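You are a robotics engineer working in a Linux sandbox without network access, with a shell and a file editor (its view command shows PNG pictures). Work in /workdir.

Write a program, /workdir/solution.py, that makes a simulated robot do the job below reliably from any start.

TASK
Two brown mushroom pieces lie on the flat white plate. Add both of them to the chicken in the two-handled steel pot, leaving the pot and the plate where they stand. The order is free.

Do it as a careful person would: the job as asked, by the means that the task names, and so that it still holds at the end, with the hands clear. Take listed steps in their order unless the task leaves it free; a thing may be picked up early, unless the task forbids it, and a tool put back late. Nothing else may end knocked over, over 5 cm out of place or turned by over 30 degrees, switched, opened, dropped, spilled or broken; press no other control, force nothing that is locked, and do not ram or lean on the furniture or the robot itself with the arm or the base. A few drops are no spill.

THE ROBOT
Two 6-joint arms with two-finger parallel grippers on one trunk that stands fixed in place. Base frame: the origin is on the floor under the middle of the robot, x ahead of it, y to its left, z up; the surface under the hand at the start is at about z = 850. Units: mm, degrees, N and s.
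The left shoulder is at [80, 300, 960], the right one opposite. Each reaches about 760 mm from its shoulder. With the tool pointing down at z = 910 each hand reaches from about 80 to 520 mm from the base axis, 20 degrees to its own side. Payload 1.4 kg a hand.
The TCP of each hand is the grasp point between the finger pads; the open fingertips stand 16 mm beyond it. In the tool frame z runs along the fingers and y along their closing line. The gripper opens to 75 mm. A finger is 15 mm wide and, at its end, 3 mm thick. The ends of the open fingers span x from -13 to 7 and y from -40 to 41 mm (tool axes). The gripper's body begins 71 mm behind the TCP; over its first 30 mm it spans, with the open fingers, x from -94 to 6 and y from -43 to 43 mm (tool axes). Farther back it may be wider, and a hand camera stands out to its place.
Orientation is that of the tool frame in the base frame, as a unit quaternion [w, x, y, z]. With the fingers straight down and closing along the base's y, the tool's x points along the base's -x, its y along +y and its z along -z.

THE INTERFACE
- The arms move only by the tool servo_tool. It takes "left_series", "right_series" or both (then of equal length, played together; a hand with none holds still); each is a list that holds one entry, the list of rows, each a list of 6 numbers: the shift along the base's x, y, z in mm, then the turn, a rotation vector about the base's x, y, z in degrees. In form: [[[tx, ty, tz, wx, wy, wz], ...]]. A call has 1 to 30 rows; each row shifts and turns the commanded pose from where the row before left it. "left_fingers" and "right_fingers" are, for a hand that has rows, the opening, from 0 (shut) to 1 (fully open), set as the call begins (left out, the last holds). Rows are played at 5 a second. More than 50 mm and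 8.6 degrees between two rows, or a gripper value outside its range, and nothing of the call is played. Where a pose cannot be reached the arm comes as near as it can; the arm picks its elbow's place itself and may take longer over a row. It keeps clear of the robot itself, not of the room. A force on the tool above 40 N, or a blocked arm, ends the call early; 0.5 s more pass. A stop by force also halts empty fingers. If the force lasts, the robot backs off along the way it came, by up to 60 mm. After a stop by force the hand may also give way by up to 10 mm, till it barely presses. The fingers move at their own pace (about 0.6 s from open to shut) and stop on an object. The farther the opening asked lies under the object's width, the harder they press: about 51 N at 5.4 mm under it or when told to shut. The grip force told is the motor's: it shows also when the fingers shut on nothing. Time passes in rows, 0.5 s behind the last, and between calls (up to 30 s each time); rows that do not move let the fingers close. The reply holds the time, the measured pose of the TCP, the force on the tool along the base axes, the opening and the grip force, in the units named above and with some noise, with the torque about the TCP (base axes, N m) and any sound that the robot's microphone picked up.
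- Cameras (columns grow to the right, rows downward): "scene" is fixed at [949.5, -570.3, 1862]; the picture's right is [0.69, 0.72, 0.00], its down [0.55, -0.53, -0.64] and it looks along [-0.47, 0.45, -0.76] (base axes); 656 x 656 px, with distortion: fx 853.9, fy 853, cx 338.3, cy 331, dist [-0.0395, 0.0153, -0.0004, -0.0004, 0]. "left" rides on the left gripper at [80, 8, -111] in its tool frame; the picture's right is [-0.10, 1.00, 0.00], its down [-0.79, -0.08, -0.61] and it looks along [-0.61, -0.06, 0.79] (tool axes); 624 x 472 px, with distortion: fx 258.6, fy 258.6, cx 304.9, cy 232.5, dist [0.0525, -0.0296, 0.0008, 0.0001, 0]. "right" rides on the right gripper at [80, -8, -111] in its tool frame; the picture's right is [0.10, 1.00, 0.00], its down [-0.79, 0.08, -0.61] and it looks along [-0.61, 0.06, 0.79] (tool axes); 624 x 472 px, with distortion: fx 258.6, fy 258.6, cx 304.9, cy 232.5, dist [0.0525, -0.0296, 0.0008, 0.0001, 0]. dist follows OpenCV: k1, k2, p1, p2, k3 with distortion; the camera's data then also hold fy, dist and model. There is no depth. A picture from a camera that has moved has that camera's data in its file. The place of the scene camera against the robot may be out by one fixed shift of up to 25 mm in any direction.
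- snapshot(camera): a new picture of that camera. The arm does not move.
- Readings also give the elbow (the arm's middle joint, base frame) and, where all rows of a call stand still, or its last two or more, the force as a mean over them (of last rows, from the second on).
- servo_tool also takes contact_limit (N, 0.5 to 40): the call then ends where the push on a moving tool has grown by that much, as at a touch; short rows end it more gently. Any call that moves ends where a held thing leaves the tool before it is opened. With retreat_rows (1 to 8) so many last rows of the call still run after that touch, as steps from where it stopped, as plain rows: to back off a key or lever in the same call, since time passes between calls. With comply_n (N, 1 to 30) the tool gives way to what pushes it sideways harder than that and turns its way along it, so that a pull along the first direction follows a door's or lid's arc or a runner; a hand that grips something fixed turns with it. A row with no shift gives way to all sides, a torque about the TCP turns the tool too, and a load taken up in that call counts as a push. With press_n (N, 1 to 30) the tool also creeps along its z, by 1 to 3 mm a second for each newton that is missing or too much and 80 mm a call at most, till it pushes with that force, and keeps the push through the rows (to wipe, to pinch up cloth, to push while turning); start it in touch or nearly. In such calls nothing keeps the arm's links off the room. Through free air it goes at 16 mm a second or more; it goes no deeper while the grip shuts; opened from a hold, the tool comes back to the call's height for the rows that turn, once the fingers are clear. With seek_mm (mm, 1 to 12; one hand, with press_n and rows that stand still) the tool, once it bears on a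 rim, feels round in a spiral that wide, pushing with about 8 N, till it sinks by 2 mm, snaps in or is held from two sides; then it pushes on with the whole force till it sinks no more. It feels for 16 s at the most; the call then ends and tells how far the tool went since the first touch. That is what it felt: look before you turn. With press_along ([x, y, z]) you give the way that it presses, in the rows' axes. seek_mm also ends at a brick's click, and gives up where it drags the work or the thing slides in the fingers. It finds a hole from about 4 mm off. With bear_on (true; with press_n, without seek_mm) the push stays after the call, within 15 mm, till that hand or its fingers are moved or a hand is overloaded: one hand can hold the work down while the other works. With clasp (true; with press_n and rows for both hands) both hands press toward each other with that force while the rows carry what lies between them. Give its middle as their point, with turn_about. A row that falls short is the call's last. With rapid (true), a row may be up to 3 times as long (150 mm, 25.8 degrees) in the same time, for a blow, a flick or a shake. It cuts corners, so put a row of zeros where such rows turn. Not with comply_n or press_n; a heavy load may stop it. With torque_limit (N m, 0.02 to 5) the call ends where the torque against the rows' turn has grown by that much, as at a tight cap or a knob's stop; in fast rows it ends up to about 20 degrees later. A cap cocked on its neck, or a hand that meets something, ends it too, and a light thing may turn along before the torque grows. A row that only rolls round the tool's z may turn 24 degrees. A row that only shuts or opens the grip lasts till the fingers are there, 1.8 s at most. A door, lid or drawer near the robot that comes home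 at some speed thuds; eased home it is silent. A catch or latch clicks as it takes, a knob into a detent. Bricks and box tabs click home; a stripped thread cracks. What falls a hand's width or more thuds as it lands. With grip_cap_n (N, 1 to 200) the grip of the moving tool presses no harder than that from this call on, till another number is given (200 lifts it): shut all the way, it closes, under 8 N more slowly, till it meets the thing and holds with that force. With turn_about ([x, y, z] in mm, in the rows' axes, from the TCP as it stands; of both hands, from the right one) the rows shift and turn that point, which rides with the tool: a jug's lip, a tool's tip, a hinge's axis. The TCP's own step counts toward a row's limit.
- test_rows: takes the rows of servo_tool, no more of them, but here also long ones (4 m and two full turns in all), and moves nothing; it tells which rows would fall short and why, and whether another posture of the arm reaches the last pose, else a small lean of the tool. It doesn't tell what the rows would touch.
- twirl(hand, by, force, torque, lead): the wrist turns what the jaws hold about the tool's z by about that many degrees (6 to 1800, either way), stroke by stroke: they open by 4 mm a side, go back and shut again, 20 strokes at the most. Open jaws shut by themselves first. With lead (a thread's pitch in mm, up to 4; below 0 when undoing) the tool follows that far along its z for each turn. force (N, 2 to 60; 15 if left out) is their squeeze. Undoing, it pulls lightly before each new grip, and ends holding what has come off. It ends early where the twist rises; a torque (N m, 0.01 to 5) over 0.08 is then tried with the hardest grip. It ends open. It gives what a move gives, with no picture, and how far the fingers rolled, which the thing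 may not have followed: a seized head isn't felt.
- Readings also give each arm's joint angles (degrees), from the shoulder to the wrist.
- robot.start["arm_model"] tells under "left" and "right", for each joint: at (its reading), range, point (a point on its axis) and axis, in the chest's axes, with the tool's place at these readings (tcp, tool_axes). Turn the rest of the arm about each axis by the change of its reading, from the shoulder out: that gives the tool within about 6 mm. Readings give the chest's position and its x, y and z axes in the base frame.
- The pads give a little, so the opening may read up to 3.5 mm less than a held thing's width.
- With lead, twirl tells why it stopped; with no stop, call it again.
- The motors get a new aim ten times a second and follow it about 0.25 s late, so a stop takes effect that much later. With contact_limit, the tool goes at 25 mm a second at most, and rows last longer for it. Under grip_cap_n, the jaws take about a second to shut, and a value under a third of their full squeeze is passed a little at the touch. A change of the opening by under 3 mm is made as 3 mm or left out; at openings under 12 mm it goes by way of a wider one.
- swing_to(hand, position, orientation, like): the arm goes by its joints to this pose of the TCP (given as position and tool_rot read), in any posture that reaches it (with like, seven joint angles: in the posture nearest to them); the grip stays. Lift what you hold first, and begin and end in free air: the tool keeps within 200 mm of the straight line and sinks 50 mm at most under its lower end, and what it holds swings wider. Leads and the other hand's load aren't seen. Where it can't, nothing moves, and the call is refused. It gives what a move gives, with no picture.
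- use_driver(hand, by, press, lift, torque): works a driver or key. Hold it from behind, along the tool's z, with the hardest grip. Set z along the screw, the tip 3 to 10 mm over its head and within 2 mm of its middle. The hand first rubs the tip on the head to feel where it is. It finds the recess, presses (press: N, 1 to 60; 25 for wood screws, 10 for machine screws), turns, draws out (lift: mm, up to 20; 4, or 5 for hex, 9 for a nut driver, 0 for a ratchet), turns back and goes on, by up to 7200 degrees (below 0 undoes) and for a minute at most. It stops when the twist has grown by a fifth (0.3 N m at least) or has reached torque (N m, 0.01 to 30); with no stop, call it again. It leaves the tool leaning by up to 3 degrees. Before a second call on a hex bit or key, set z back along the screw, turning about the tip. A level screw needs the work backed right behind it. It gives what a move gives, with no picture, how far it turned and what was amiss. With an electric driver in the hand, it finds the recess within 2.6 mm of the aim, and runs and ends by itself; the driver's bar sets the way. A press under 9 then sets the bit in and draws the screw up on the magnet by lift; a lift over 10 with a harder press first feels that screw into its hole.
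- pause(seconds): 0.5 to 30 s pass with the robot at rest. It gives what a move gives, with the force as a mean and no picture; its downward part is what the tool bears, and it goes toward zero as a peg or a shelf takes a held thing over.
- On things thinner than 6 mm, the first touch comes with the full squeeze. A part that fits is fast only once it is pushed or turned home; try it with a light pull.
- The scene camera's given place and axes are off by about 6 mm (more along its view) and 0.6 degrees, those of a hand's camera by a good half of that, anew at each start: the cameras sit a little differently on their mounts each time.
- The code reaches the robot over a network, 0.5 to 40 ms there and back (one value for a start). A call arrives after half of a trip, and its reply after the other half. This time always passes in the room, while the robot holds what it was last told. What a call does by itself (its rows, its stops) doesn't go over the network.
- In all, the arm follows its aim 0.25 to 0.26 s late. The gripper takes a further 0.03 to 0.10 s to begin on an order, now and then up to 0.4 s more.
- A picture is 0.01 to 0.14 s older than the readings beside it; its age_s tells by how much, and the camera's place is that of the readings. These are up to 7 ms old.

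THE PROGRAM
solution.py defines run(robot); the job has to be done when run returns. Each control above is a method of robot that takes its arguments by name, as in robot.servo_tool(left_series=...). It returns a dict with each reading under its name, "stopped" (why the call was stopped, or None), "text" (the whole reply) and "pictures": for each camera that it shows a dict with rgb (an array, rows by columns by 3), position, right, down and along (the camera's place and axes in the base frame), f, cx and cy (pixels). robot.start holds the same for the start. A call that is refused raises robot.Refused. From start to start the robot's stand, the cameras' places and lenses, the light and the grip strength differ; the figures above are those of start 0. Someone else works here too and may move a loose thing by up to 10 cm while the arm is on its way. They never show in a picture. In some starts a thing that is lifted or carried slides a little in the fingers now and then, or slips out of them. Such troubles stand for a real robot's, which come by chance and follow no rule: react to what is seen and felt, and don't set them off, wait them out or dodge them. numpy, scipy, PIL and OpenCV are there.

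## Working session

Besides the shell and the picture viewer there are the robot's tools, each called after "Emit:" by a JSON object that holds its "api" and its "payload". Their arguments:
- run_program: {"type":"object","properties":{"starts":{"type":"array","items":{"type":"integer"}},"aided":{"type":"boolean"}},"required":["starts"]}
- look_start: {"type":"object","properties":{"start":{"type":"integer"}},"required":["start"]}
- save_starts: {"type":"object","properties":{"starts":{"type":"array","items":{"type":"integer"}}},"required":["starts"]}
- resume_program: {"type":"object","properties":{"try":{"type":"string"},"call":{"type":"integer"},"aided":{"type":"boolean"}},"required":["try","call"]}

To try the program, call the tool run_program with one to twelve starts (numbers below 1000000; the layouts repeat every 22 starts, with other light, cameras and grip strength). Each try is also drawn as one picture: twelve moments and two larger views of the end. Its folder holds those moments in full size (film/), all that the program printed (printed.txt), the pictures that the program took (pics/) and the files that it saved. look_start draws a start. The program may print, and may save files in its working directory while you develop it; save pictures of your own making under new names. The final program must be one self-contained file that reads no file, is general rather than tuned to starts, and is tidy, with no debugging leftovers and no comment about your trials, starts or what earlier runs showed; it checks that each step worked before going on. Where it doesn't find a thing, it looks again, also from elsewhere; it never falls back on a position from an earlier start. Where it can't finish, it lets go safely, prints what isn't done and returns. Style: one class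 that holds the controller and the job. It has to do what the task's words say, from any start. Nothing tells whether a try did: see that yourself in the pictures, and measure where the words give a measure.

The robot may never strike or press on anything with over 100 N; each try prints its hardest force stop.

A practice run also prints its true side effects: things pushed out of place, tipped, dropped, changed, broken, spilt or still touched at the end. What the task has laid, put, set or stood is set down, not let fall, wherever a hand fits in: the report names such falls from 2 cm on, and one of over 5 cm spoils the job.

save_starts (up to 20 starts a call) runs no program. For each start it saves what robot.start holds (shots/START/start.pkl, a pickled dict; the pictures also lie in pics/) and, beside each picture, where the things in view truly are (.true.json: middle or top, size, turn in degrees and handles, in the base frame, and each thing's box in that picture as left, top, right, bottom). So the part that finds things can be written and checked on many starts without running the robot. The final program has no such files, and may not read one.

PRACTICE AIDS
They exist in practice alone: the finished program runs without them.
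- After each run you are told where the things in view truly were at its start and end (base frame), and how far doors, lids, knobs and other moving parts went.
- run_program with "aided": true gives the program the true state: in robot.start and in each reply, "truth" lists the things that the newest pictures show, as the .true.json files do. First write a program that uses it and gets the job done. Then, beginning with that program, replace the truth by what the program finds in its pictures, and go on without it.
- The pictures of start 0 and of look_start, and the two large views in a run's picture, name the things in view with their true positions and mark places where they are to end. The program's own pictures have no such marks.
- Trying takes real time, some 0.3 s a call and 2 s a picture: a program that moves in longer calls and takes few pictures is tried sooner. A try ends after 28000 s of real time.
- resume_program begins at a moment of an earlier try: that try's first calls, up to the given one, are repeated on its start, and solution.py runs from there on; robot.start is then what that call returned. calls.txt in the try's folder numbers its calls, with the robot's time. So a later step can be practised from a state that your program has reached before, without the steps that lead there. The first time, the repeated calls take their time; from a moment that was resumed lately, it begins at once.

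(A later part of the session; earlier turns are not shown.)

```bash
cd /workdir && grep -n -E 'fingers|PINCH|LOWERED|GRASP' runs/024_start42/log.txt | head -50; cat runs/024_start42/printed.txt | head -30
```

```text
2:  t6.3 fingers 4.0 -> 3.6 0.0 tip [ 390.4 -301.3  995.6]
17:  t28.4 fingers 75.0 -> 74.8 0.0 tip [ 491.9 -132.5 1045.1]
22:GRASP [470.1  90.5 861.8] [10. 30.  0.] area 574 risk 0.5 [-4.  -0.3 -2.5]
23:  t33.1 fingers 55.8 -> 55.6 0.0 tip [ 411.5   82.7 1019.8]
28:GRASP [469.4  89.1 862.8] [10. 30.  0.] area 565 risk 0.2 [-4.  -0.2 -2.5]
29:  t38.5 fingers 52.7 -> 52.8 0.0 tip [395.3  77.6 975.2]
33:  t41.3 fingers 52.4 -> 52.8 0.1 tip [426.7  84.5 929.9]
39:LOWERED open [1.5 2.3 0.3] [-5.6 -4.8 -1.2] 52.8 0.1 early 0.0
40:  t48.3 fingers 50.3 -> 49.6 0.0 tip [467.6  91.9 858. ]
41:  t49.5 fingers 47.1 -> 46.8 0.1 tip [467.6  91.  859. ]
42:  t50.8 fingers 44.3 -> 43.6 0.0 tip [467.8  90.9 858.3]
43:  t51.5 fingers 41.1 -> 40.8 0.1 tip [467.7  91.1 858.4]
44:  t52.7 fingers 38.3 -> 37.6 0.1 tip [468.3  91.6 858.1]
45:  t53.5 fingers 35.1 -> 34.8 0.0 tip [467.8  90.3 858.6]
46:  t54.8 fingers 39.3 -> 39.6 0.1 tip [467.2  90.9 859. ]
47:  t56.1 fingers 37.1 -> 36.8 0.0 tip [467.6  90.5 859. ]
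48:  t56.8 fingers 34.3 -> 33.6 0.0 tip [467.3  90.8 859. ]
49:  t57.7 fingers 38.1 -> 37.6 0.1 tip [467.4  90.6 859. ]
50:  t58.5 fingers 35.1 -> 34.8 0.1 tip [467.4  90.7 859.2]
51:  t59.7 fingers 32.3 -> 31.6 0.1 tip [467.5  90.6 858.9]
52:  t60.5 fingers 36.1 -> 35.6 0.1 tip [467.2  90.9 859. ]
53:  t61.2 fingers 33.1 -> 32.8 0.1 tip [467.5  90.6 859. ]
54:  t62.4 fingers 30.3 -> 30.0 1.9 tip [467.4  90.6 858.9]
55:  t65.2 fingers 34.5 -> 34.0 0.0 tip [467.2  90.8 858.9]
56:  t66.0 fingers 31.5 -> 31.2 0.2 tip [467.5  90.5 858.9]
57:  t67.4 fingers 28.7 -> 28.4 0.1 tip [467.3  90.8 858.9]
58:  t68.3 fingers 32.9 -> 32.4 0.0 tip [467.1  90.9 858.9]
59:  t69.5 fingers 29.9 -> 29.4 0.0 tip [467.   91.  858.8]
60:  t70.8 fingers 26.9 -> 26.4 0.1 tip [467.4  90.6 858.8]
61:  t71.7 fingers 30.9 -> 30.4 0.1 tip [467.2  90.8 858.8]
62:  t73.0 fingers 27.9 -> 27.4 0.1 tip [467.1  90.9 858.8]
63:  t74.2 fingers 24.9 -> 24.6 0.9 tip [467.   91.  858.8]
64:  t77.2 fingers 29.1 -> 28.6 0.0 tip [467.4  90.6 858.9]
65:  t78.5 fingers 26.1 -> 25.6 0.1 tip [467.2  90.8 858.8]
66:  t79.2 fingers 23.1 -> 23.4 3.5 tip [467.1  90.9 858.8]
67:PINCH breadth 30.4 risk 0.1 w 23.4 f 3.5 off [ 2.   2.3 -0.9]
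77:LOWERED held [-0.3 -0.6 -0.7] [7.7 2.7 2.1] 23.2 3.4 early 0.0
78:  t93.9 fingers 27.2 -> 27.2 0.1 tip [ 579.9 -101.   911.9]
79:  t95.1 fingers 31.2 -> 31.2 0.1 tip [ 579.9 -101.4  911.7]
80:  t96.4 fingers 35.2 -> 35.2 0.1 tip [ 579.8 -101.2  911.7]
82:  t99.5 fingers 4.0 -> 4.4 0.1 tip [ 579.2 -102.8 1011.3]
99:  t123.9 fingers 75.0 -> 74.6 0.1 tip [ 499.4 -139.1 1044.5]
103:GRASP [470.8 148.4 862.8] [80. 38.  0.] area 390 risk 0.4 [ -1.5 -10.9  -2.5]
104:  t128.3 fingers 38.0 -> 37.6 0.1 tip [ 411.3   80.7 1017.5]
109:GRASP [472.  149.5 861.5] [80. 38.  0.] area 393 risk 0.4 [-0.1  2.  -2.5]
110:  t133.6 fingers 37.5 -> 37.6 0.1 tip [452.6  54.1 959.4]
114:  t136.5 fingers 35.8 -> 34.6 0.0 tip [466.8 101.4 930.9]
120:LOWERED open [1.3 0.8 1.8] [ 3.2  2.  -0.1] 34.6 0.1 early 0.0
121:  t142.9 fingers 32.1 -> 31.6 0.0 tip [471.2 145.5 858.4]
122:  t144.1 fingers 29.1 -> 28.6 0.2 tip [471.2 145.4 857.9]
Setback: the arm was stopped: stopped in row 6 (right hand): the held thing left the tool; the commanded pose is now the measured one
Both mushroom pieces are in the pot.
```

View /workdir/runs/028_start42/film.png

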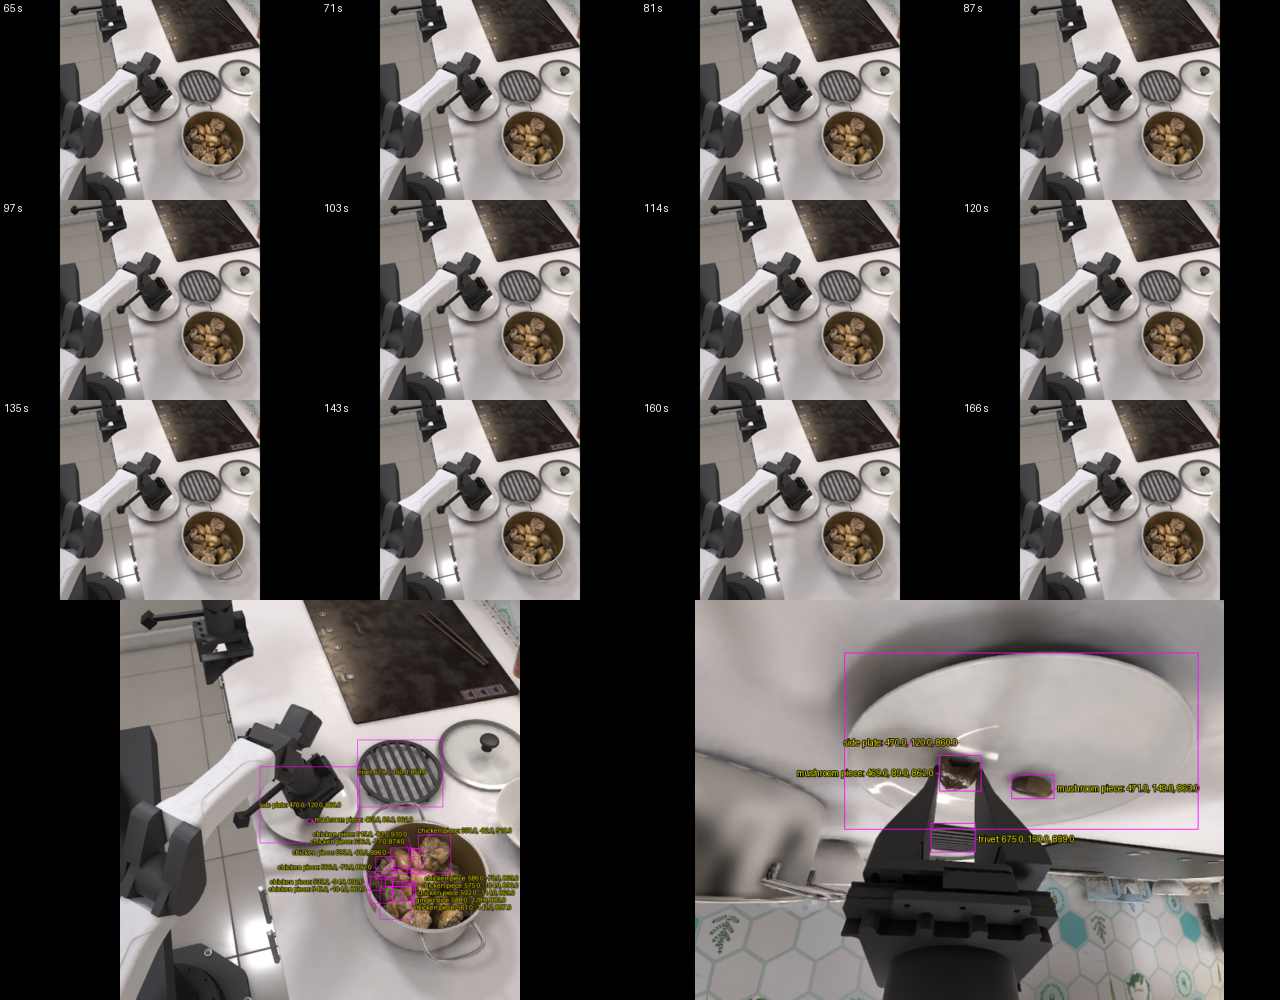

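```bash
cd /workdir && cat > solution.py <<'EOF'
import numpy as np
def run(robot):
    def f(o,**k): return robot.servo_tool(right_series=[[[0]*6]],right_fingers=o/75,**k)
    for goal in (31.0,30.7,30.4,30.1,29.8,29.5,29.0,28.5,28.0):
        out=[]
        for n in range(10):
            f(goal+3.3); s=f(goal)
            out.append((s['right_gripper_width'],s['right_finger_force']))
        print(goal,' '.join(f'{w}/{g}' for w,g in out))
        if goal<30.5 and max(g for w,g in out[-3:])<0.5: break
EOF
```

```text
(no output)
```

Emit:
{"api": "resume_program", "payload": {"try": "runs/024_start42", "call": 47}}

```text
start 42: the program ran to its end; ended at 200 s after 140 calls; force stops 0; side effects: mushroom broken; picture: runs/029_start42/film.png
truly, at the start (base frame, mm): mushroom piece middle [471.0, 149.0, 863.0], turned -90.0 degrees; mushroom piece middle [468.0, 90.0, 862.0], turned -90.0 degrees; side plate middle [470.0, 120.0, 860.0], turned -90.0 degrees; chicken piece middle [538.0, -167.0, 908.0], turned -98.0 degrees; chicken piece middle [573.0, -193.0, 904.0], turned -151.0 degrees; chicken piece middle [551.0, -152.0, 866.0], turned -69.0 degrees; chicken piece middle [561.0, -141.0, 897.0], turned -84.0 degrees; chicken piece middle [597.0, -161.0, 890.0], turned -140.0 degrees; chicken piece middle [549.0, -104.0, 869.0], turned -114.0 degrees; chicken piece middle [535.0, -94.0, 892.0], turned -123.0 degrees; ginger slice middle [588.0, -128.0, 889.0], turned -93.0 degrees; chicken piece middle [639.0, -200.0, 892.0], turned -156.0 degrees; chicken piece middle [634.0, -191.0, 866.0], turned 20.0 degrees; chicken piece middle [575.0, -104.0, 896.0], turned -60.0 degrees; ginger slice middle [611.0, -138.0, 903.0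], turned -1.0 degrees; chicken piece middle [592.0, -114.0, 869.0], turned -128.0 degrees
truly, at the end (base frame, mm): mushroom piece middle [471.0, 149.0, 863.0], turned -90.0 degrees; mushroom piece middle [471.0, 91.0, 862.0], turned -82.0 degrees; side plate middle [470.0, 120.0, 860.0], turned -90.0 degrees; chicken piece middle [566.0, -76.0, 892.0], turned -133.0 degrees; chicken piece middle [535.0, -94.0, 892.0], turned -123.0 degrees; chicken piece middle [586.0, -70.0, 869.0], turned -162.0 degrees; chicken piece middle [595.0, -68.0, 896.0], turned -69.0 degrees; chicken piece middle [549.0, -104.0, 869.0], turned -114.0 degrees; trivet middle [675.0, 150.0, 859.0], turned -90.0 degrees; chicken piece middle [575.0, -104.0, 896.0], turned -60.0 degrees; chicken piece middle [636.0, -71.0, 874.0], turned 156.0 degrees; chicken piece middle [615.0, -83.0, 910.0], turned -97.0 degrees; chicken piece middle [592.0, -114.0, 869.0], turned -128.0 degrees; ginger slice middle [588.0, -128.0, 889.0], turned -93.0 degrees; chicken piece middle [561.0, -141.0, 897.0], turned -84.0 degrees; chicken piece middle [650.0, -82.0, 910.0], turned -112.0 degrees
31.0 32.8/0.0 32.8/0.0 32.8/0.0 32.8/0.0 32.8/0.1 32.8/0.0 32.8/0.0 32.8/0.1 32.8/0.0 32.8/0.1
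30.7 30.0/2.4 29.2/3.9 29.0/4.3 29.2/3.8 29.2/4.4 29.2/4.0 30.4/1.1 30.8/1.2 30.8/0.8 29.2/4.5
30.4 30.4/1.8 29.2/4.0 30.4/1.1 29.2/5.2 30.4/2.1 29.2/4.9 30.4/1.7 29.2/4.5 30.4/1.2 29.2/4.6
30.1 29.0/4.4 30.4/1.3 29.2/5.0 30.4/1.9 29.0/4.6 30.4/1.6 29.0/4.6 30.4/1.9 29.0/4.7 30.4/1.5
29.8 29.8/3.1 29.2/4.9 29.2/4.0 29.2/4.9 29.2/5.3 29.2/4.6 29.2/4.9 29.2/4.9 29.8/2.3 29.0/4.9
29.5 29.6/3.7 29.0/4.4 29.6/3.1 29.2/4.4 29.8/2.9 28.8/5.9 29.2/5.3 29.8/2.7 29.0/5.2 29.6/3.3
29.0 29.6/4.1 29.4/4.9 29.2/5.5 28.8/6.4 28.4/6.8 29.4/0.0 29.4/0.0 29.4/0.1 29.4/0.0 29.4/0.0
```

```bash
cd /workdir && cat > solution.py <<'EOF'
import numpy as np
def run(robot):
    def f(o,**k):
        s=robot.servo_tool(right_series=[[[0]*6]],right_fingers=o/75,**k)
        return f"{o:.1f}>{s['right_gripper_width']}/{s['right_finger_force']}@{s['time']}"
    for goal,back in ((30.7,3.3),(30.4,3.3),(30.4,4.0),(30.4,5.0),(30.4,7.0),(30.0,3.3),(30.0,4.0),(30.0,6.0),(36,3.3),(36,4)):
        out=[]
        for n in range(5):
            out+=[f(goal+back),f(goal)]
        print(' '.join(out))
    s=robot.servo_tool(right_series=[[[0]*6]],right_fingers=34/75)
    print(s['text'])
EOF
```

```text
(no output)
```

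Emit:
{"api": "resume_program", "payload": {"try": "runs/024_start42", "call": 47}}

```text
start 42: the program ran to its end; ended at 162 s after 101 calls; force stops 0; side effects: mushroom broken; picture: runs/030_start42/film.png
truly, at the start (base frame, mm): mushroom piece middle [471.0, 149.0, 863.0], turned -90.0 degrees; mushroom piece middle [468.0, 90.0, 862.0], turned -90.0 degrees; side plate middle [470.0, 120.0, 860.0], turned -90.0 degrees; chicken piece middle [538.0, -167.0, 908.0], turned -98.0 degrees; chicken piece middle [573.0, -193.0, 904.0], turned -151.0 degrees; chicken piece middle [551.0, -152.0, 866.0], turned -69.0 degrees; chicken piece middle [561.0, -141.0, 897.0], turned -84.0 degrees; chicken piece middle [597.0, -161.0, 890.0], turned -140.0 degrees; chicken piece middle [549.0, -104.0, 869.0], turned -114.0 degrees; chicken piece middle [535.0, -94.0, 892.0], turned -123.0 degrees; ginger slice middle [588.0, -128.0, 889.0], turned -93.0 degrees; chicken piece middle [639.0, -200.0, 892.0], turned -156.0 degrees; chicken piece middle [634.0, -191.0, 866.0], turned 20.0 degrees; chicken piece middle [575.0, -104.0, 896.0], turned -60.0 degrees; ginger slice middle [611.0, -138.0, 903.0], turned -1.0 degrees; chicken piece middle [592.0, -114.0, 869.0], turned -128.0 degrees
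truly, at the end (base frame, mm): mushroom piece middle [471.0, 149.0, 863.0], turned -90.0 degrees; mushroom piece middle [469.0, 90.0, 862.0], turned -91.0 degrees; side plate middle [470.0, 120.0, 860.0], turned -90.0 degrees; chicken piece middle [566.0, -76.0, 892.0], turned -133.0 degrees; chicken piece middle [535.0, -94.0, 892.0], turned -123.0 degrees; chicken piece middle [586.0, -70.0, 869.0], turned -162.0 degrees; chicken piece middle [595.0, -68.0, 896.0], turned -69.0 degrees; chicken piece middle [549.0, -104.0, 869.0], turned -114.0 degrees; trivet middle [675.0, 150.0, 859.0], turned -90.0 degrees; chicken piece middle [575.0, -104.0, 896.0], turned -60.0 degrees; chicken piece middle [636.0, -71.0, 874.0], turned 156.0 degrees; chicken piece middle [615.0, -83.0, 910.0], turned -97.0 degrees; chicken piece middle [592.0, -114.0, 869.0], turned -128.0 degrees; ginger slice middle [588.0, -128.0, 889.0], turned -93.0 degrees; chicken piece middle [561.0, -141.0, 897.0], turned -84.0 degrees; chicken piece middle [650.0, -82.0, 910.0], turned -112.0 degrees
 33.7>33.6/0.1@80.3 30.4>30.6/0.0@81.0 33.7>33.6/0.0@81.7 30.4>30.6/0.1@82.5
34.4>34.6/0.1@83.7 30.4>30.6/0.2@84.7 34.4>34.6/0.0@85.4 30.4>30.6/0.0@86.3 34.4>34.6/0.1@87.1 30.4>30.6/0.1@88.0 34.4>34.6/0.0@89.2 30.4>30.6/0.1@90.0 34.4>34.6/0.1@91.2 30.4>30.6/0.1@92.0
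35.4>35.6/0.0@92.7 30.4>30.6/0.1@93.6 35.4>35.6/0.2@94.6 30.4>30.6/0.2@95.5 35.4>35.6/0.1@96.5 30.4>30.6/0.0@97.2 35.4>35.6/0.1@97.9 30.4>30.6/0.0@98.7 35.4>35.6/0.1@99.6 30.4>30.6/0.0@100.4
37.4>37.6/0.1@101.1 30.4>30.6/0.1@102.0 37.4>37.6/0.0@103.0 30.4>30.6/0.1@103.9 37.4>37.6/0.1@104.8 30.4>30.6/0.1@105.6 37.4>37.6/0.1@106.5 30.4>30.6/0.1@107.5 37.4>37.6/0.0@108.4 30.4>30.6/0.0@109.3
33.3>33.6/0.1@110.6 30.0>29.6/0.0@111.8 33.3>33.6/0.1@112.6 30.0>29.6/0.1@113.3 33.3>33.6/0.1@114.5 30.0>29.6/0.0@115.3 33.3>33.6/0.1@116.5 30.0>29.6/0.0@117.8 33.3>33.6/0.1@118.5 30.0>29.6/0.0@119.7
34.0>33.6/0.0@120.7 30.0>29.6/0.0@121.9 34.0>33.6/0.1@122.8 30.0>29.6/0.2@124.1 34.0>33.6/0.0@125.4 30.0>29.6/0.1@126.2 34.0>33.6/0.0@128.0 30.0>29.6/0.1@129.2 34.0>33.6/0.0@130.1 30.0>29.6/0.1@131.4
36.0>35.6/0.1@132.3 30.0>29.6/0.1@133.2 36.0>35.6/0.2@134.4 30.0>29.6/0.0@135.3 36.0>35.6/0.0@136.3 30.0>29.6/0.0@137.0 36.0>35.6/0.0@137.9 30.0>29.6/0.1@138.7 36.0>35.6/0.1@139.6 30.0>29.6/0.0@140.6
39.3>39.6/0.0@141.5 36.0>35.6/0.1@142.7 39.3>39.6/0.1@144.0 36.0>35.6/0.1@145.2 39.3>39.6/0.1@146.4 36.0>35.6/0.1@147.2 39.3>39.6/0.1@148.4 36.0>35.6/0.0@149.2 39.3>39.6/0.0@150.4 36.0>35.6/0.0@151.7
40.0>39.6/0.0@152.4 36.0>35.6/0.0@153.6 40.0>39.6/0.0@154.6 36.0>35.6/0.0@155.3 40.0>39.6/0.0@156.2 36.0>35.6/0.1@157.0 40.0>39.6/0.1@157.9 36.0>35.6/0.0@159.2 40.0>39.6/0.1@159.9 36.0>35.6/0.1@161.1
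time: 161.9
left_position: [319.7, 421.4, 1004.7]
left_tool_rot: [0.004, 0.002, 1.0, 0.003]
left_force: [-0.4, 0.3, 0.2]
left_mean force: [0.46, 0.04, -0.22]
left_ft_torque: [0.03, 0.01, 0.03]
left_gripper_width: 75.0
left_finger_force: 0.1
left_joint angles: [-21.6, 11.8, 0.0, 85.8, 81.8, 90.2, -21.8]
left_elbow: [129.0, 326.8, 1217.8]
right_position: [465.4, 89.0, 874.8]
right_tool_rot: [0.248, -0.089, 0.964, 0.026]
right_force: [0.0, -0.3, -0.8]
right_mean force: [0.1, -0.01, -0.13]
right_ft_torque: [-0.03, 0.01, -0.01]
right_gripper_width: 35.6
right_finger_force: 0.1
right_joint angles: [46.2, 58.1, 0.0, 43.5, 54.1, 106.0, 32.1]
right_elbow: [229.0, -124.2, 1099.9]
right joints allow a turn about the tool's z of: [80.0, -150.0]
chest position: [-0.2, 0.1, 960.1]
chest axes: [[1.0, 0.0, 0.0], [0.0, 1.0, 0.0], [0.0, 0.0, 1.0]]
```

```bash
cd /workdir && head -3 runs/030_start42/printed.txt
```

```text
34.0>32.8/0.0@61.9 30.7>30.0/1.5@63.2 34.0>34.0/0.1@64.4 30.7>30.6/0.0@65.7 34.0>33.6/0.0@66.9 30.7>30.6/0.2@68.1 34.0>33.6/0.1@68.9 30.7>30.6/0.1@70.1 34.0>33.6/0.1@71.3 30.7>30.6/0.1@72.1
33.7>33.6/0.1@73.3 30.4>30.6/0.0@74.6 33.7>33.6/0.0@75.3 30.4>30.6/0.0@76.5 33.7>33.6/0.0@77.8 30.4>30.6/0.1@79.0 33.7>33.6/0.1@80.3 30.4>30.6/0.0@81.0 33.7>33.6/0.0@81.7 30.4>30.6/0.1@82.5
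34.4>34.6/0.1@83.7 30.4>30.6/0.2@84.7 34.4>34.6/0.0@85.4 30.4>30.6/0.0@86.3 34.4>34.6/0.1@87.1 30.4>30.6/0.1@88.0 34.4>34.6/0.0@89.2 30.4>30.6/0.1@90.0 34.4>34.6/0.1@91.2 30.4>30.6/0.1@92.0
```

```bash
cd /workdir && cat > solution.py <<'EOF'
import numpy as np
def run(robot):
    last=[robot.start['time']]
    def f(o,**k):
        s=robot.servo_tool(right_series=[[[0]*6]],right_fingers=o/75,**k)
        dt=s['time']-last[0]; last[0]=s['time']
        return f"{s['right_gripper_width']}/{s['right_finger_force']}({dt:.1f})"
    for goal in (31.0,30.7,30.4,30.1,29.8):
        out=[]
        for n in range(10):
            out+=[f(goal+3.3),f(goal),'|']
        print(goal,' '.join(out))
EOF
```

```text
(no output)
```

Emit:
{"api": "resume_program", "payload": {"try": "runs/024_start42", "call": 47}}

```text
start 42: the program ran to its end; ended at 156 s after 100 calls; force stops 0; side effects: mushroom is still touched; picture: runs/031_start42/film.png
truly, at the start (base frame, mm): mushroom piece middle [471.0, 149.0, 863.0], turned -90.0 degrees; mushroom piece middle [468.0, 90.0, 862.0], turned -90.0 degrees; side plate middle [470.0, 120.0, 860.0], turned -90.0 degrees; chicken piece middle [538.0, -167.0, 908.0], turned -98.0 degrees; chicken piece middle [573.0, -193.0, 904.0], turned -151.0 degrees; chicken piece middle [551.0, -152.0, 866.0], turned -69.0 degrees; chicken piece middle [561.0, -141.0, 897.0], turned -84.0 degrees; chicken piece middle [597.0, -161.0, 890.0], turned -140.0 degrees; chicken piece middle [549.0, -104.0, 869.0], turned -114.0 degrees; chicken piece middle [535.0, -94.0, 892.0], turned -123.0 degrees; ginger slice middle [588.0, -128.0, 889.0], turned -93.0 degrees; chicken piece middle [639.0, -200.0, 892.0], turned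 -156.0 degrees; chicken piece middle [634.0, -191.0, 866.0], turned 20.0 degrees; chicken piece middle [575.0, -104.0, 896.0], turned -60.0 degrees; ginger slice middle [611.0, -138.0, 903.0], turned -1.0 degrees; chicken piece middle [592.0, -114.0, 869.0], turned -128.0 degrees
truly, at the end (base frame, mm): mushroom piece middle [471.0, 149.0, 863.0], turned -90.0 degrees; mushroom piece middle [470.0, 90.0, 862.0], turned -88.0 degrees; side plate middle [470.0, 120.0, 860.0], turned -90.0 degrees; chicken piece middle [566.0, -76.0, 892.0], turned -133.0 degrees; chicken piece middle [535.0, -94.0, 892.0], turned -123.0 degrees; chicken piece middle [586.0, -70.0, 869.0], turned -162.0 degrees; chicken piece middle [595.0, -68.0, 896.0], turned -69.0 degrees; chicken piece middle [549.0, -104.0, 869.0], turned -114.0 degrees; trivet middle [675.0, 150.0, 859.0], turned -90.0 degrees; chicken piece middle [575.0, -104.0, 896.0], turned -60.0 degrees; chicken piece middle [636.0, -71.0, 874.0], turned 156.0 degrees; chicken piece middle [615.0, -83.0, 910.0], turned -97.0 degrees; chicken piece middle [592.0, -114.0, 869.0], turned -128.0 degrees; ginger slice middle [588.0, -128.0, 889.0], turned -93.0 degrees; chicken piece middle [561.0, -141.0, 897.0], turned -84.0 degrees; chicken piece middle [650.0, -82.0, 910.0], turned -112.0 degrees
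31.0 32.8/0.0(0.7) 32.8/0.0(0.8) | 32.8/0.1(0.7) 32.8/0.0(0.8) | 32.8/0.0(0.7) 32.8/0.0(0.7) | 32.8/0.0(0.8) 32.8/0.0(0.7) | 32.8/0.1(0.7) 32.8/0.1(0.8) | 32.8/0.0(0.7) 32.8/0.0(0.8) | 32.8/0.0(0.7) 32.8/0.0(0.7) | 32.8/0.0(0.8) 32.8/0.1(0.7) | 32.8/0.1(0.8) 32.8/0.0(0.7) | 32.8/0.0(0.7) 32.8/0.1(0.8) |
30.7 32.8/0.1(0.7) 30.0/2.4(1.3) | 34.0/0.0(0.7) 29.2/3.9(1.2) | 34.0/0.1(1.0) 29.0/4.3(1.2) | 34.0/0.0(0.9) 29.2/3.8(0.8) | 34.0/0.1(0.9) 29.2/4.4(1.3) | 34.2/0.0(0.7) 29.2/4.0(1.2) | 34.2/0.0(1.0) 30.4/1.1(1.2) | 33.6/0.0(1.3) 30.8/1.2(0.7) | 33.6/0.1(1.2) 30.8/0.8(0.7) | 33.8/0.1(1.2) 29.2/4.5(0.8) |
30.4 33.2/0.1(0.9) 30.4/1.8(0.8) | 33.6/0.0(0.7) 29.2/4.0(0.9) | 33.2/0.1(0.9) 30.4/1.1(0.8) | 33.6/0.1(1.2) 29.2/5.2(1.3) | 34.0/0.0(0.7) 30.4/2.1(1.1) | 33.4/0.1(0.7) 29.2/4.9(0.8) | 34.0/0.1(1.0) 30.4/1.7(1.0) | 33.4/0.1(0.8) 29.2/4.5(0.9) | 34.2/0.1(0.9) 30.4/1.2(1.1) | 33.6/0.1(1.3) 29.2/4.6(0.7) |
30.1 33.2/0.0(0.9) 29.0/4.4(0.9) | 33.2/0.0(0.9) 30.4/1.3(0.8) | 33.4/0.1(1.2) 29.2/5.0(1.2) | 33.2/0.1(0.8) 30.4/1.9(1.2) | 33.4/0.0(0.8) 29.0/4.6(0.8) | 33.0/0.0(1.2) 30.4/1.6(1.2) | 33.4/0.1(1.3) 29.0/4.6(1.2) | 33.0/0.1(0.9) 30.4/1.9(1.3) | 33.2/0.0(1.2) 29.0/4.7(1.3) | 33.0/0.1(0.7) 30.4/1.5(1.2) |
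29.8 33.4/0.0(1.3) 29.8/3.1(1.1) | 32.8/0.1(1.2) 29.2/4.9(0.9) | 33.2/0.1(1.2) 29.2/4.0(1.0) | 33.2/0.1(1.2) 29.2/4.9(1.0) | 33.2/0.0(0.8) 29.2/5.3(1.0) | 33.2/0.1(0.7) 29.2/4.6(0.9) | 33.2/0.1(1.2) 29.2/4.9(0.9) | 33.2/0.0(1.3) 29.2/4.9(0.8) | 33.2/0.0(1.3) 29.8/2.3(1.0) | 32.8/0.0(1.2) 29.0/4.9(1.0) |
```

```bash
cd /workdir && for d in runs/00[3-9]* runs/01[0-3]*; do echo "== $d: $(wc -l < $d/solution.py) lines"; grep -n 'grip_cap' $d/solution.py | head -4 | cut -c1-170; [ $(wc -l < $d/solution.py) -lt 60 ] && head -c 900 $d/printed.txt; done 2>&1 | head -150
```

```text
== runs/003_start2: 40 lines
[{'name': 'mushroom piece', 'centre': [471.0, 149.0, 863.0], 'size': [33.0, 16.0, 13.0], 'yaw': -90.0, 'tilt': 2, 'foot_top_z': [856.0, 870.0]}, {'name': 'mushroom piece', 'centre': [468.0, 90.0, 862.0], 'size': [33.0, 26.0, 14.0], 'yaw': -90.0, 'tilt': 12, 'foot_top_z': [852.0, 872.0]}, {'name': 'side plate', 'centre': [470.0, 120.0, 860.0], 'size': [200.0, 197.0, 20.0], 'yaw': -90.0, 'tilt': 0, 'foot_top_z': [850.0, 870.0]}, {'name': 'chicken piece', 'centre': [538.0, -167.0, 908.0], 'size': [38.0, 31.0, 25.0], 'yaw': -98.0, 'tilt': 27, 'foot_top_z': [886.0, 930.0]}, {'name': 'chicken piece', 'centre': [573.0, -193.0, 904.0], 'size': [59.0, 43.0, 36.0], 'yaw': -151.0, 'tilt': 33, 'foot_top_z': [870.0, 938.0]}, {'name': 'chicken piece', 'centre': [561.0, -141.0, 897.0], 'size': [61.0, 40.0, 33.0], 'yaw': -84.0, 'tilt': 5, 'foot_top_z': [878.0, 916.0]}, {'name': 'chicken piece', 'centre'== runs/004_start0: 39 lines
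4.7 to [ 390. -300. 1020.] err [ 1.7 -2.6 -6. ] [-0.3  0.9 -0. ] F [0.5, -0.2, -1.8] None [-0.3, 17.2, 0.0, 76.1, 79.6, 90.3, -0.2]
6.8 to [ 399. -185. 1060.] err [-3.7  0.6  1. ] [0.5 0.7 0.1] F [1.7, 0.7, -0.6] None [18.7, 8.5, 0.0, 77.3, 70.7, 89.4, 0.1]
8.7 to [ 456. -165. 1060.] err [-0.7 -0.3  6.9] [ 0.9 -1.   0.2] F [-1.6, 0.1, -0.8] None [21.3, 18.1, 0.0, 65.6, 68.0, 90.7, -22.6]
10.6 to [ 489. -170. 1060.] err [ 1.3  2.1 -0.7] [ 0.  -0.3  0.3] F [-0.3, -0.7, 0.3] None [21.7, 21.6, 0.0, 64.4, 64.8, 91.3, -47.7]
12.6 to [ 499. -167. 1060.] err [ 1.6 -0.7 -6.7] [-0.2  0.8 -0.5] F [4.7, -0.1, 2.9] None [22.7, 20.8, 0.0, 68.3, 62.8, 92.1, -71.0]
14.5 to [ 461. -180. 1060.] err [0.1 1.8 1.6] [-0.8 -0.6  0.7] F [2.1, 0.5, 1.9] None [22.3, 14.0, 0.0, 74.0, 62.8, 92.1, -48.1]
17.2 to [ 462. -153. 1060.] err [-0.9 -1.3  5.5] [-0.3 -0.7 -0.3] F [-1.3, 0.6, 0.3] None [20.4, 20.0, 0.0, 63.4,== runs/004_start1: 39 lines
4.7 to [ 390. -300. 1020.] err [ 0.4 -1.4 -6.3] [ 0.   1.  -0.1] F [1.6, 0.7, -0.7] None [-0.2, 16.9, 0.0, 76.6, 79.5, 90.0, -0.2]
6.6 to [ 444. -216. 1060.] err [-3.8  1.3  5.7] [ 0.2 -0.4  0.2] F [-2.5, -1.3, -1.8] None [12.5, 16.5, 0.0, 66.4, 72.7, 89.9, 0.2]
8.5 to [ 503. -203. 1060.] err [ 3.4 -0.1  5.2] [ 0.4 -0.9 -0.4] F [-5.2, -1.3, -3.3] None [14.8, 29.6, 0.0, 49.2, 73.2, 91.2, -22.4]
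10.4 to [ 535. -212. 1060.] err [-1.6 -0.2  0.1] [-0.2  0.1 -0.3] F [-4.2, -1.0, -2.5] None [14.9, 31.9, 0.0, 48.6, 70.8, 91.4, -47.5]
12.3 to [ 545. -210. 1060.] err [ 1.8  0.2 -9.6] [-0.1  1.   0.1] F [3.5, -0.2, 1.6] None [15.9, 30.4, 0.0, 54.9, 66.8, 91.5, -71.8]
14.2 to [ 506. -218. 1060.] err [1.6 2.3 2. ] [-0.9 -0.4  0.9] F [5.3, 2.3, 2.8] None [15.5, 23.3, 0.0, 61.4, 66.2, 92.0, -48.5]
17.0 to [ 510. -192. 1060.] err [-3.7 -0.4  6.1] [-0.1 -0.6 -0.4] F [-6.0, -0.1, -3.6] None [13.9, 29.7, 0== runs/004_start11: 39 lines
4.7 to [ 390. -300. 1020.] err [ 0.5 -0.8 -5.7] [-0.2  0.7 -0. ] F [-1.0, -0.9, -2.3] None [-0.1, 16.7, 0.0, 76.8, 79.3, 90.1, -0.1]
6.8 to [ 448. -180. 1060.] err [-4.  -1.1  6.4] [ 0.5 -0.2 -0.1] F [-3.4, -1.0, -1.8] None [17.0, 19.7, 0.0, 62.0, 74.0, 89.6, 0.2]
8.7 to [ 505. -162. 1060.] err [0.1 1.2 1.1] [ 0.3 -0.5 -0. ] F [-4.3, -1.7, -2.1] None [19.8, 33.3, 0.0, 44.0, 75.1, 91.1, -22.7]
10.7 to [ 538. -168. 1060.] err [1.  0.7 1.6] [-0.1 -0.1  0. ] F [-4.7, -1.2, -2.6] None [19.7, 37.9, 0.0, 38.2, 74.9, 91.3, -47.8]
12.6 to [ 548. -165. 1060.] err [ 3.7  0.4 -9.4] [-0.4  0.9 -0. ] F [2.5, 0.2, 0.8] None [20.7, 35.3, 0.0, 47.0, 69.7, 91.7, -71.8]
14.5 to [ 509. -177. 1060.] err [0.5 3.2 1.6] [-0.6 -0.3  0.5] F [4.6, 2.0, 3.9] None [20.4, 26.7, 0.0, 56.4, 67.7, 91.8, -47.9]
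17.2 to [ 512. -150. 1060.] err [-2.8 -2.6  6.8] [-0.5 -0.7 -0.3] F [-5.5, -2.4, -3.7] None [18.5, 34.7, 0.0, 4== runs/004_start14: 39 lines
4.7 to [ 390. -300. 1020.] err [-0.6 -0.7 -5.2] [ 0.1  0.9 -0.1] F [-1.0, -1.1, -2.3] None [-0.2, 16.6, 0.0, 76.7, 79.6, 89.9, -0.1]
6.8 to [ 448. -180. 1060.] err [-1.4 -1.1  6.1] [ 0.4 -0.7 -0.2] F [-6.9, -3.4, -4.8] None [17.0, 19.7, 0.0, 62.1, 73.4, 89.8, 0.1]
8.8 to [ 505. -162. 1060.] err [1.3 0.6 1.2] [ 0.2 -0.3 -0.3] F [-2.9, -1.8, -2.5] None [19.7, 33.9, 0.0, 43.1, 75.7, 91.3, -22.5]
10.8 to [ 538. -168. 1060.] err [-1.2  0.2  2.3] [-0.5 -0.   0.3] F [-4.9, -1.6, -2.8] None [19.8, 37.0, 0.0, 39.5, 74.5, 91.6, -48.2]
12.8 to [ 548. -165. 1060.] err [  2.9   0.2 -10.3] [-0.   0.8 -0.3] F [6.0, 1.8, 2.4] None [20.6, 34.6, 0.0, 48.4, 68.8, 91.6, -71.6]
14.8 to [ 509. -177. 1060.] err [1.5 3.3 1.4] [-0.5 -0.4  0.8] F [4.2, 2.4, 2.2] None [20.3, 27.0, 0.0, 56.0, 67.9, 91.6, -48.3]
17.6 to [ 512. -150. 1060.] err [-2.8 -1.6  6.3] [-0.1 -0.6 -0.2] F [-3.4, -0.3, -2.8] None [18.6, 34.8, == runs/004_start20: 39 lines
4.7 to [ 390. -300. 1020.] err [-0.9 -0.2 -5.1] [0.1 0.5 0. ] F [-0.4, -0.6, -2.8] None [-0.1, 16.2, 0.0, 77.2, 79.3, 89.9, -0.1]
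6.8 to [ 448. -180. 1060.] err [-0.5 -0.7  5.6] [ 0.2 -0.4 -0.2] F [-1.3, -1.1, 0.5] None [17.1, 20.4, 0.0, 61.2, 74.0, 89.9, 0.2]
8.8 to [ 505. -162. 1060.] err [ 0.1 -0.1  0.7] [ 0.2 -0.4 -0.2] F [-5.1, -3.3, -3.6] None [19.6, 33.2, 0.0, 44.2, 75.1, 91.1, -22.6]
10.8 to [ 538. -168. 1060.] err [-0.1  0.1  2. ] [-0.1 -0.2  0. ] F [-5.1, -1.6, -2.6] None [19.7, 37.1, 0.0, 39.4, 74.4, 91.3, -47.9]
12.8 to [ 548. -165. 1060.] err [ 1.8 -0.2 -8.1] [-0.4  1.1 -0.3] F [6.3, 1.4, 4.5] None [20.7, 35.2, 0.0, 46.6, 70.4, 91.9, -71.6]
14.8 to [ 509. -177. 1060.] err [-0.1  2.5  0.7] [-0.8 -0.3  0.7] F [4.2, 1.8, 3.1] None [20.3, 26.7, 0.0, 56.7, 67.7, 91.9, -48.3]
17.6 to [ 512. -150. 1060.] err [-0.8 -0.3  4.6] [-0.5 -0.6 -0.1] F [-4.3, -0.8, -2.9] None [18.8, 35.6, 0== runs/004_start7: 39 lines
4.7 to [ 390. -300. 1020.] err [-0.6 -0.4 -7.3] [-0.2  1.2  0.2] F [-0.9, -0.2, -1.8] None [0.0, 16.9, 0.0, 76.9, 79.5, 90.1, -0.2]
6.6 to [ 444. -216. 1060.] err [-2.3 -1.5  3.9] [ 0.4 -0.6 -0. ] F [-3.4, -0.1, -3.3] None [12.0, 16.0, 0.0, 67.6, 71.7, 89.6, -0.1]
8.5 to [ 503. -203. 1060.] err [1.6 0.1 4.6] [ 0.8 -0.6 -0.3] F [-3.0, -1.1, -2.8] None [14.7, 29.3, 0.0, 49.8, 73.1, 90.7, -22.4]
10.4 to [ 535. -212. 1060.] err [-0.2  0.6  2.4] [-0.1 -0.3 -0.1] F [-1.0, -0.7, -0.4] None [15.0, 32.1, 0.0, 47.8, 71.0, 91.5, -47.7]
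12.3 to [ 545. -210. 1060.] err [ 3.6 -0.1 -9. ] [-0.4  1.  -0.2] F [6.6, 1.8, 2.7] None [15.9, 31.2, 0.0, 53.4, 67.5, 91.9, -71.7]
14.3 to [ 506. -218. 1060.] err [-1.3  2.5  1.8] [-0.7 -0.4  0.7] F [4.9, 1.5, 3.0] None [15.6, 22.4, 0.0, 62.6, 65.8, 91.9, -48.2]
17.0 to [ 510. -192. 1060.] err [-1.7 -0.7  6.1] [-0.3 -0.9 -0.2] F [-6.1, -0.8, -3.6] None [13.9, 30.0, == runs/005_start0: 796 lines
427:            self.play(np.zeros((2, 6)), right_fingers=share, grip_cap_n=self.GRIP_N)
== runs/006_start1: 805 lines
419:            self.play(np.zeros((2, 6)), right_fingers=share, grip_cap_n=self.GRIP_N)
== runs/006_start2: 805 lines
419:            self.play(np.zeros((2, 6)), right_fingers=share, grip_cap_n=self.GRIP_N)
== runs/006_start3: 805 lines
419:            self.play(np.zeros((2, 6)), right_fingers=share, grip_cap_n=self.GRIP_N)
== runs/006_start4: 805 lines
419:            self.play(np.zeros((2, 6)), right_fingers=share, grip_cap_n=self.GRIP_N)
== runs/006_start5: 805 lines
419:            self.play(np.zeros((2, 6)), right_fingers=share, grip_cap_n=self.GRIP_N)
== runs/006_start6: 805 lines
419:            self.play(np.zeros((2, 6)), right_fingers=share, grip_cap_n=self.GRIP_N)
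== runs/007_start1: 12 lines
7:        r=robot.servo_tool(right_series=W,right_fingers=22/75,grip_cap_n=cap); show('pre',r)
8:        r=robot.servo_tool(right_series=W,right_fingers=0,grip_cap_n=cap); show(f'cap{cap}',r)
start 106.2 w 38.4 f 0.0 [472.3  91.  875.2] None
pre 108.0 w 22.4 f 0.0 [473.3  93.  874.9] None
cap1 109.3 w 13.8 f 1.7 [473.7  93.4 876.2] None

right_position: [473.7, 93.4, 876.2]
right_tool_rot: [0.192, -0.633, 0.73, 0.17]
right_force: [-4.4, -4.8, -0.9]
right_mean force: [-6.15, -5.4, -0.15]
right_ft_torque: [0.01, -0.01, 0.05]
right_gripper_width: 13.8
right_finger_force: 1.7
right_joint angles: [40.5, 65.3, 0.0, 29.3, 62.5, 70.6, -37.4]
right_elbow: [257.0, -131.0, 1069.9]
right joints allow a turn about the tool's z of: [10.0, -80.0]
chest position: [0.1, 0.1, 960.0]
chest axes: [[1.0, 0.0, 0.0], [0.0, 1.0, 0.0], [0.0, 0.0, 1.0]]
    110.3 w 13.8 f 2.1 [473.7  93.4 876.2] None
    111.3 w 13.8 f 1.6 [473.7  93.4 876.2] None
    112.3 w 13.8 f 2.1 [473.7  93.5 876.2] None
    113.3 w 13.8 f 2.3 [473.7  93.5 876.2] None
pre 114.4 w 21.8 f 0.1 [473.5  93.3 875.7] None
cap1.5 115.7== runs/008_start3: 12 lines
7:        r=robot.servo_tool(right_series=W,right_fingers=22/75,grip_cap_n=cap); show('pre',r)
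8:        r=robot.servo_tool(right_series=W,right_fingers=0,grip_cap_n=cap); show(f'cap{cap}',r)
start 109.0 w 39.1 f 0.0 [420.1 143.6 874. ] None
pre 114.7 w 32.2 f 1.1 [419.7 143.9 874.3] None
cap1 120.4 w 28.3 f 0.1 [419.6 144.3 874.2] None

right_position: [419.6, 144.3, 874.2]
right_tool_rot: [0.178, -0.655, 0.711, 0.184]
right_force: [3.0, 2.3, 3.1]
right_mean force: [3.63, 3.07, 3.28]
right_ft_torque: [-0.04, 0.05, -0.01]
right_gripper_width: 28.3
right_finger_force: 0.1
right_joint angles: [47.9, 65.7, 0.0, 29.1, 61.9, 71.2, -33.4]
right_elbow: [235.2, -107.2, 1068.9]
right joints allow a turn about the tool's z of: [10.0, -80.0]
chest position: [-0.1, 0.1, 960.0]
chest axes: [[1.0, 0.0, 0.0], [0.0, 1.0, 0.0], [0.0, 0.0, 1.0]]
    121.4 w 28.3 f 0.5 [419.6 144.3 874.2] None
    122.4 w 28.3 f 0.4 [419.6 144.3 874.2] None
    123.4 w 28.3 f 0.9 [419.6 144.3 874.2] None
    124.4 w 28.3 f 0.3 [419.6 144.3 874.2] None
pre 126.3 w 20.3 f 0.0 [420.3 143.8 874.5] None
cap1.5 127.4== runs/009_start1: 16 lines
8:        r=f(t,grip_cap_n=200); show(f'to {t:.1f}',r)
start 106.2 w 38.4 f 0.0 [472.3  91.  875.2] None
to 18.4 107.2 w 18.6 f 0.0 [473.   91.5 875.2] None
to 17.4 109.1 w 17.6 f 0.0 [473.4  92.4 875.7] None
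to 16.4 111.0 w 16.6 f 0.0 [473.6  92.7 876. ] None
to 15.4 113.5 w 15.7 f 0.3 [474.   93.4 874.6] None
to 14.4 115.6 w 13.4 f 7.5 [473.8  93.7 875. ] None
    116.6 w 13.4 f 6.9 [473.6  93.8 874.6] None
    117.6 w 13.4 f 7.5 [473.6  93.8 874.6] None
    118.6 w 13.4 f 7.1 [473.6  93.8 874.6] None
lift 119.7 w 13.4 f 7.5 [473.7  91.1 899.1] None
shake 121.1 w 13.4 f 7.3 [471.6  90.4 901.1] None
down 122.1 w 13.4 f 7.5 [470.2  91.3 874.7] stopped in row 3 (right hand): the force on the tool passed its limit at 40 N (the readings are from after the stop); the commanded pose is now the measured one
open 123.0 w 37.4 f 0.1 [470.4  91.4 875.1] None
== runs/010_start3: 16 lines
8:        r=f(t,grip_cap_n=200); show(f'to {t:.1f}',r)
start 45.2 w 50.9 f 0.0 [415.6  84.1 873.6] None
to 30.9 46.1 w 31.0 f 0.0 [415.4  84.9 873.7] None
to 29.9 48.6 w 30.1 f 0.1 [415.6  84.3 873.9] None
to 28.9 50.8 w 29.0 f 0.0 [415.6  84.3 873.9] None
to 27.9 52.4 w 28.1 f 0.0 [415.6  84.3 873.9] None
to 26.9 55.0 w 26.6 f 0.0 [416.3  85.5 876.5] None
to 25.9 56.7 w 25.6 f 0.0 [416.   85.8 876.5] None
to 24.9 58.8 w 24.7 f 0.0 [416.1  85.7 876.4] None
to 23.9 61.0 w 23.6 f 0.0 [416.1  85.7 876.4] None
to 22.9 62.9 w 22.7 f 0.1 [416.1  85.7 876.4] None
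to 21.9 64.5 w 22.0 f 0.7 [416.2  85.7 876.4] None
to 20.9 66.7 w 19.8 f 2.4 [416.6  86.4 877.3] None
to 19.9 68.1 w 20.0 f 1.1 [416.3  86.2 877.3] None
to 18.9 70.9 w 18.7 f 0.0 [417.7  87.2 881.3] None
to 17.9 73.1 w 17.8 f 0.1 [416.   85.5 878. ] None
    75.3 w 21.8 f 0.2 [416.   85.4 878. ] None
    76.3 w 21.8 f 0.1 [416.   85.4 878. ] None
    77.3 w 21.8 f 0.0 [416.   85.4 877.9] N== runs/011_start1: 12 lines
9:    print(f(24,grip_cap_n=200))
11:        for i in range(n): print('cap',cap,f(tg,grip_cap_n=cap),p(),f(22 if i%2 else 28))
[24: 1.0s w23.4 f0.0]
cap 2 [14.5: 1.1s w14.1 f2.3] (w14.1 f3.3) [28: 0.9s w28.2 f0.0]
cap 2 [14.5: 1.3s w13.8 f4.1] (w13.8 f4.3) [22: 0.7s w21.8 f0.0]
cap 2 [14.5: 1.1s w13.4 f5.2] (w13.4 f5.4) [28: 0.9s w27.5 f0.0]
cap 2 [13.5: 1.3s w13.4 f5.6] (w13.4 f4.7) [28: 0.9s w27.5 f0.1]
cap 2 [13.5: 1.4s w13.4 f5.5] (w13.4 f5.3) [22: 1.0s w22.4 f0.1]
cap 2 [13.5: 0.9s w13.8 f2.5] (w13.8 f2.3) [28: 0.9s w27.8 f0.1]
cap 2 [13.5: 1.3s w13.4 f4.1] (w13.4 f4.5) [22: 0.7s w21.8 f0.2]
```

```bash
cd /workdir && grep -v -E '^(right_|left_|chest|right joints|$)' runs/007_start1/printed.txt | cut -c1-60 | awk '{printf "%s | ", $0} END {print ""}' | sed 's/\[[^]]*\] None//g' | cut -c1-1500; echo; cat runs/011_start1/printed.txt | cut -c1-100; cat runs/011_start1/solution.py; grep -n 'GRIP_N =' runs/005_start0/solution.py runs/006_start1/solution.py; ls runs | grep -E '^01[2-4]' | tr '\n' ' '
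```

```text
start 106.2 w 38.4 f 0.0  | pre 108.0 w 22.4 f 0.0  | cap1 109.3 w 13.8 f 1.7  |     110.3 w 13.8 f 2.1  |     111.3 w 13.8 f 1.6  |     112.3 w 13.8 f 2.1  |     113.3 w 13.8 f 2.3  | pre 114.4 w 21.8 f 0.1  | cap1.5 115.7 w 12.2 f 19.6  |     116.7 w 7.4 f 29.3  |     117.7 w 6.1 f 22.1  |     118.7 w 6.4 f 5.9  |     119.7 w 6.4 f 5.6  | pre 120.8 w 21.4 f 0.0  | cap2 123.2 w 6.4 f 5.6  |     124.2 w 6.4 f 5.7  |     125.2 w 6.4 f 5.8  |     126.2 w 6.4 f 5.8  |     127.2 w 6.4 f 5.5  | pre 128.3 w 21.4 f 0.0  | cap2.5 130.8 w 6.4 f 6.7  |     131.8 w 6.4 f 6.6  |     132.8 w 6.4 f 7.0  |     133.8 w 6.4 f 6.9  |     134.8 w 6.4 f 6.8  | open 135.7 w 37.4 f 0.2  | 

[24: 1.0s w23.4 f0.0]
cap 2 [14.5: 1.1s w14.1 f2.3] (w14.1 f3.3) [28: 0.9s w28.2 f0.0]
cap 2 [14.5: 1.3s w13.8 f4.1] (w13.8 f4.3) [22: 0.7s w21.8 f0.0]
cap 2 [14.5: 1.1s w13.4 f5.2] (w13.4 f5.4) [28: 0.9s w27.5 f0.0]
cap 2 [13.5: 1.3s w13.4 f5.6] (w13.4 f4.7) [28: 0.9s w27.5 f0.1]
cap 2 [13.5: 1.4s w13.4 f5.5] (w13.4 f5.3) [22: 1.0s w22.4 f0.1]
cap 2 [13.5: 0.9s w13.8 f2.5] (w13.8 f2.3) [28: 0.9s w27.8 f0.1]
cap 2 [13.5: 1.3s w13.4 f4.1] (w13.4 f4.5) [22: 0.7s w21.8 f0.2]
cap 3 [13.5: 0.9s w13.8 f4.8] (w13.8 f4.2) [28: 0.9s w27.8 f0.1]
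cap 3 [13.5: 2.3s w13.4 f0.1] (w13.4 f0.0) [22: 0.9s w21.8 f0.0]
cap 3 [13.5: 1.1s w11.5 f0.1] (w11.5 f0.2) [28: 0.7s w27.5 f0.0]
cap 3 [13.5: 1.7s w11.5 f0.1] (w11.5 f0.1) [22: 0.9s w21.8 f0.0]
cap 2 [12.5: 1.1s w11.5 f0.2] (w11.5 f0.1) [28: 1.1s w27.5 f0.1]
cap 2 [12.5: 1.4s w12.5 f0.0] (w12.5 f0.0) [22: 0.9s w21.8 f0.1]
cap 2 [12.5: 1.1s w11.5 f0.1] (w11.5 f0.1) [28: 0.9s w27.5 f0.0]
cap 2 [12.5: 1.3s w12.5 f0.1] (w12.5 f0.0) [22: 1.1s w21.4 f0.0]
cap 2 [12.5: 1.1s w12.5 f0.1] (w12.5 f0.1) [28: 0.9s w27.5 f0.1]
cap 3 [12.5: 1.6s w12.5 f0.0] (w12.5 f0.0) [28: 1.0s w27.5 f0.1]
cap 3 [12.5: 1.5s w12.5 f0.0] (w12.5 f0.4) [22: 0.9s w21.4 f0.1]
cap 3 [12.5: 1.0s w12.5 f0.1] (w12.5 f0.1) [28: 0.7s w27.5 f0.1]
cap 3 [12.5: 1.5s w11.5 f0.1] (w11.5 f0.0) [22: 0.9s w21.4 f0.2]
cap 3 [12.5: 1.0s w12.5 f0.1] (w12.5 f0.1) [28: 0.9s w27.5 f0.1]
import numpy as np
def run(robot):
    Z=[[[0]*6]]; last=[robot.start]
    def f(o,**k):
        t=last[0]['time']; r=robot.servo_tool(right_series=Z,right_fingers=o/75,**k); last[0]=r
        return f"[{o}: {r['time']-t:.1f}s w{r['right_gripper_width']} f{r['right_finger_force']}]"
    def p():
        r=robot.pause(seconds=0.8); last[0]=r; return f"(w{r['right_gripper_width']} f{r['right_finger_force']})"
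    print(f(24,grip_cap_n=200))
    for cap,tg,n in ((2,14.5,3),(2,13.5,4),(3,13.5,4),(2,12.5,5),(3,12.5,5)):
        for i in range(n): print('cap',cap,f(tg,grip_cap_n=cap),p(),f(22 if i%2 else 28))
    r=robot.servo_tool(right_series=[[[0,0,15,0,0,0]]*4])
runs/005_start0/solution.py:52:    GRIP_N = 4.0
runs/006_start1/solution.py:52:    GRIP_N = 4.0
012_start1 013_start1 014_start3 
```

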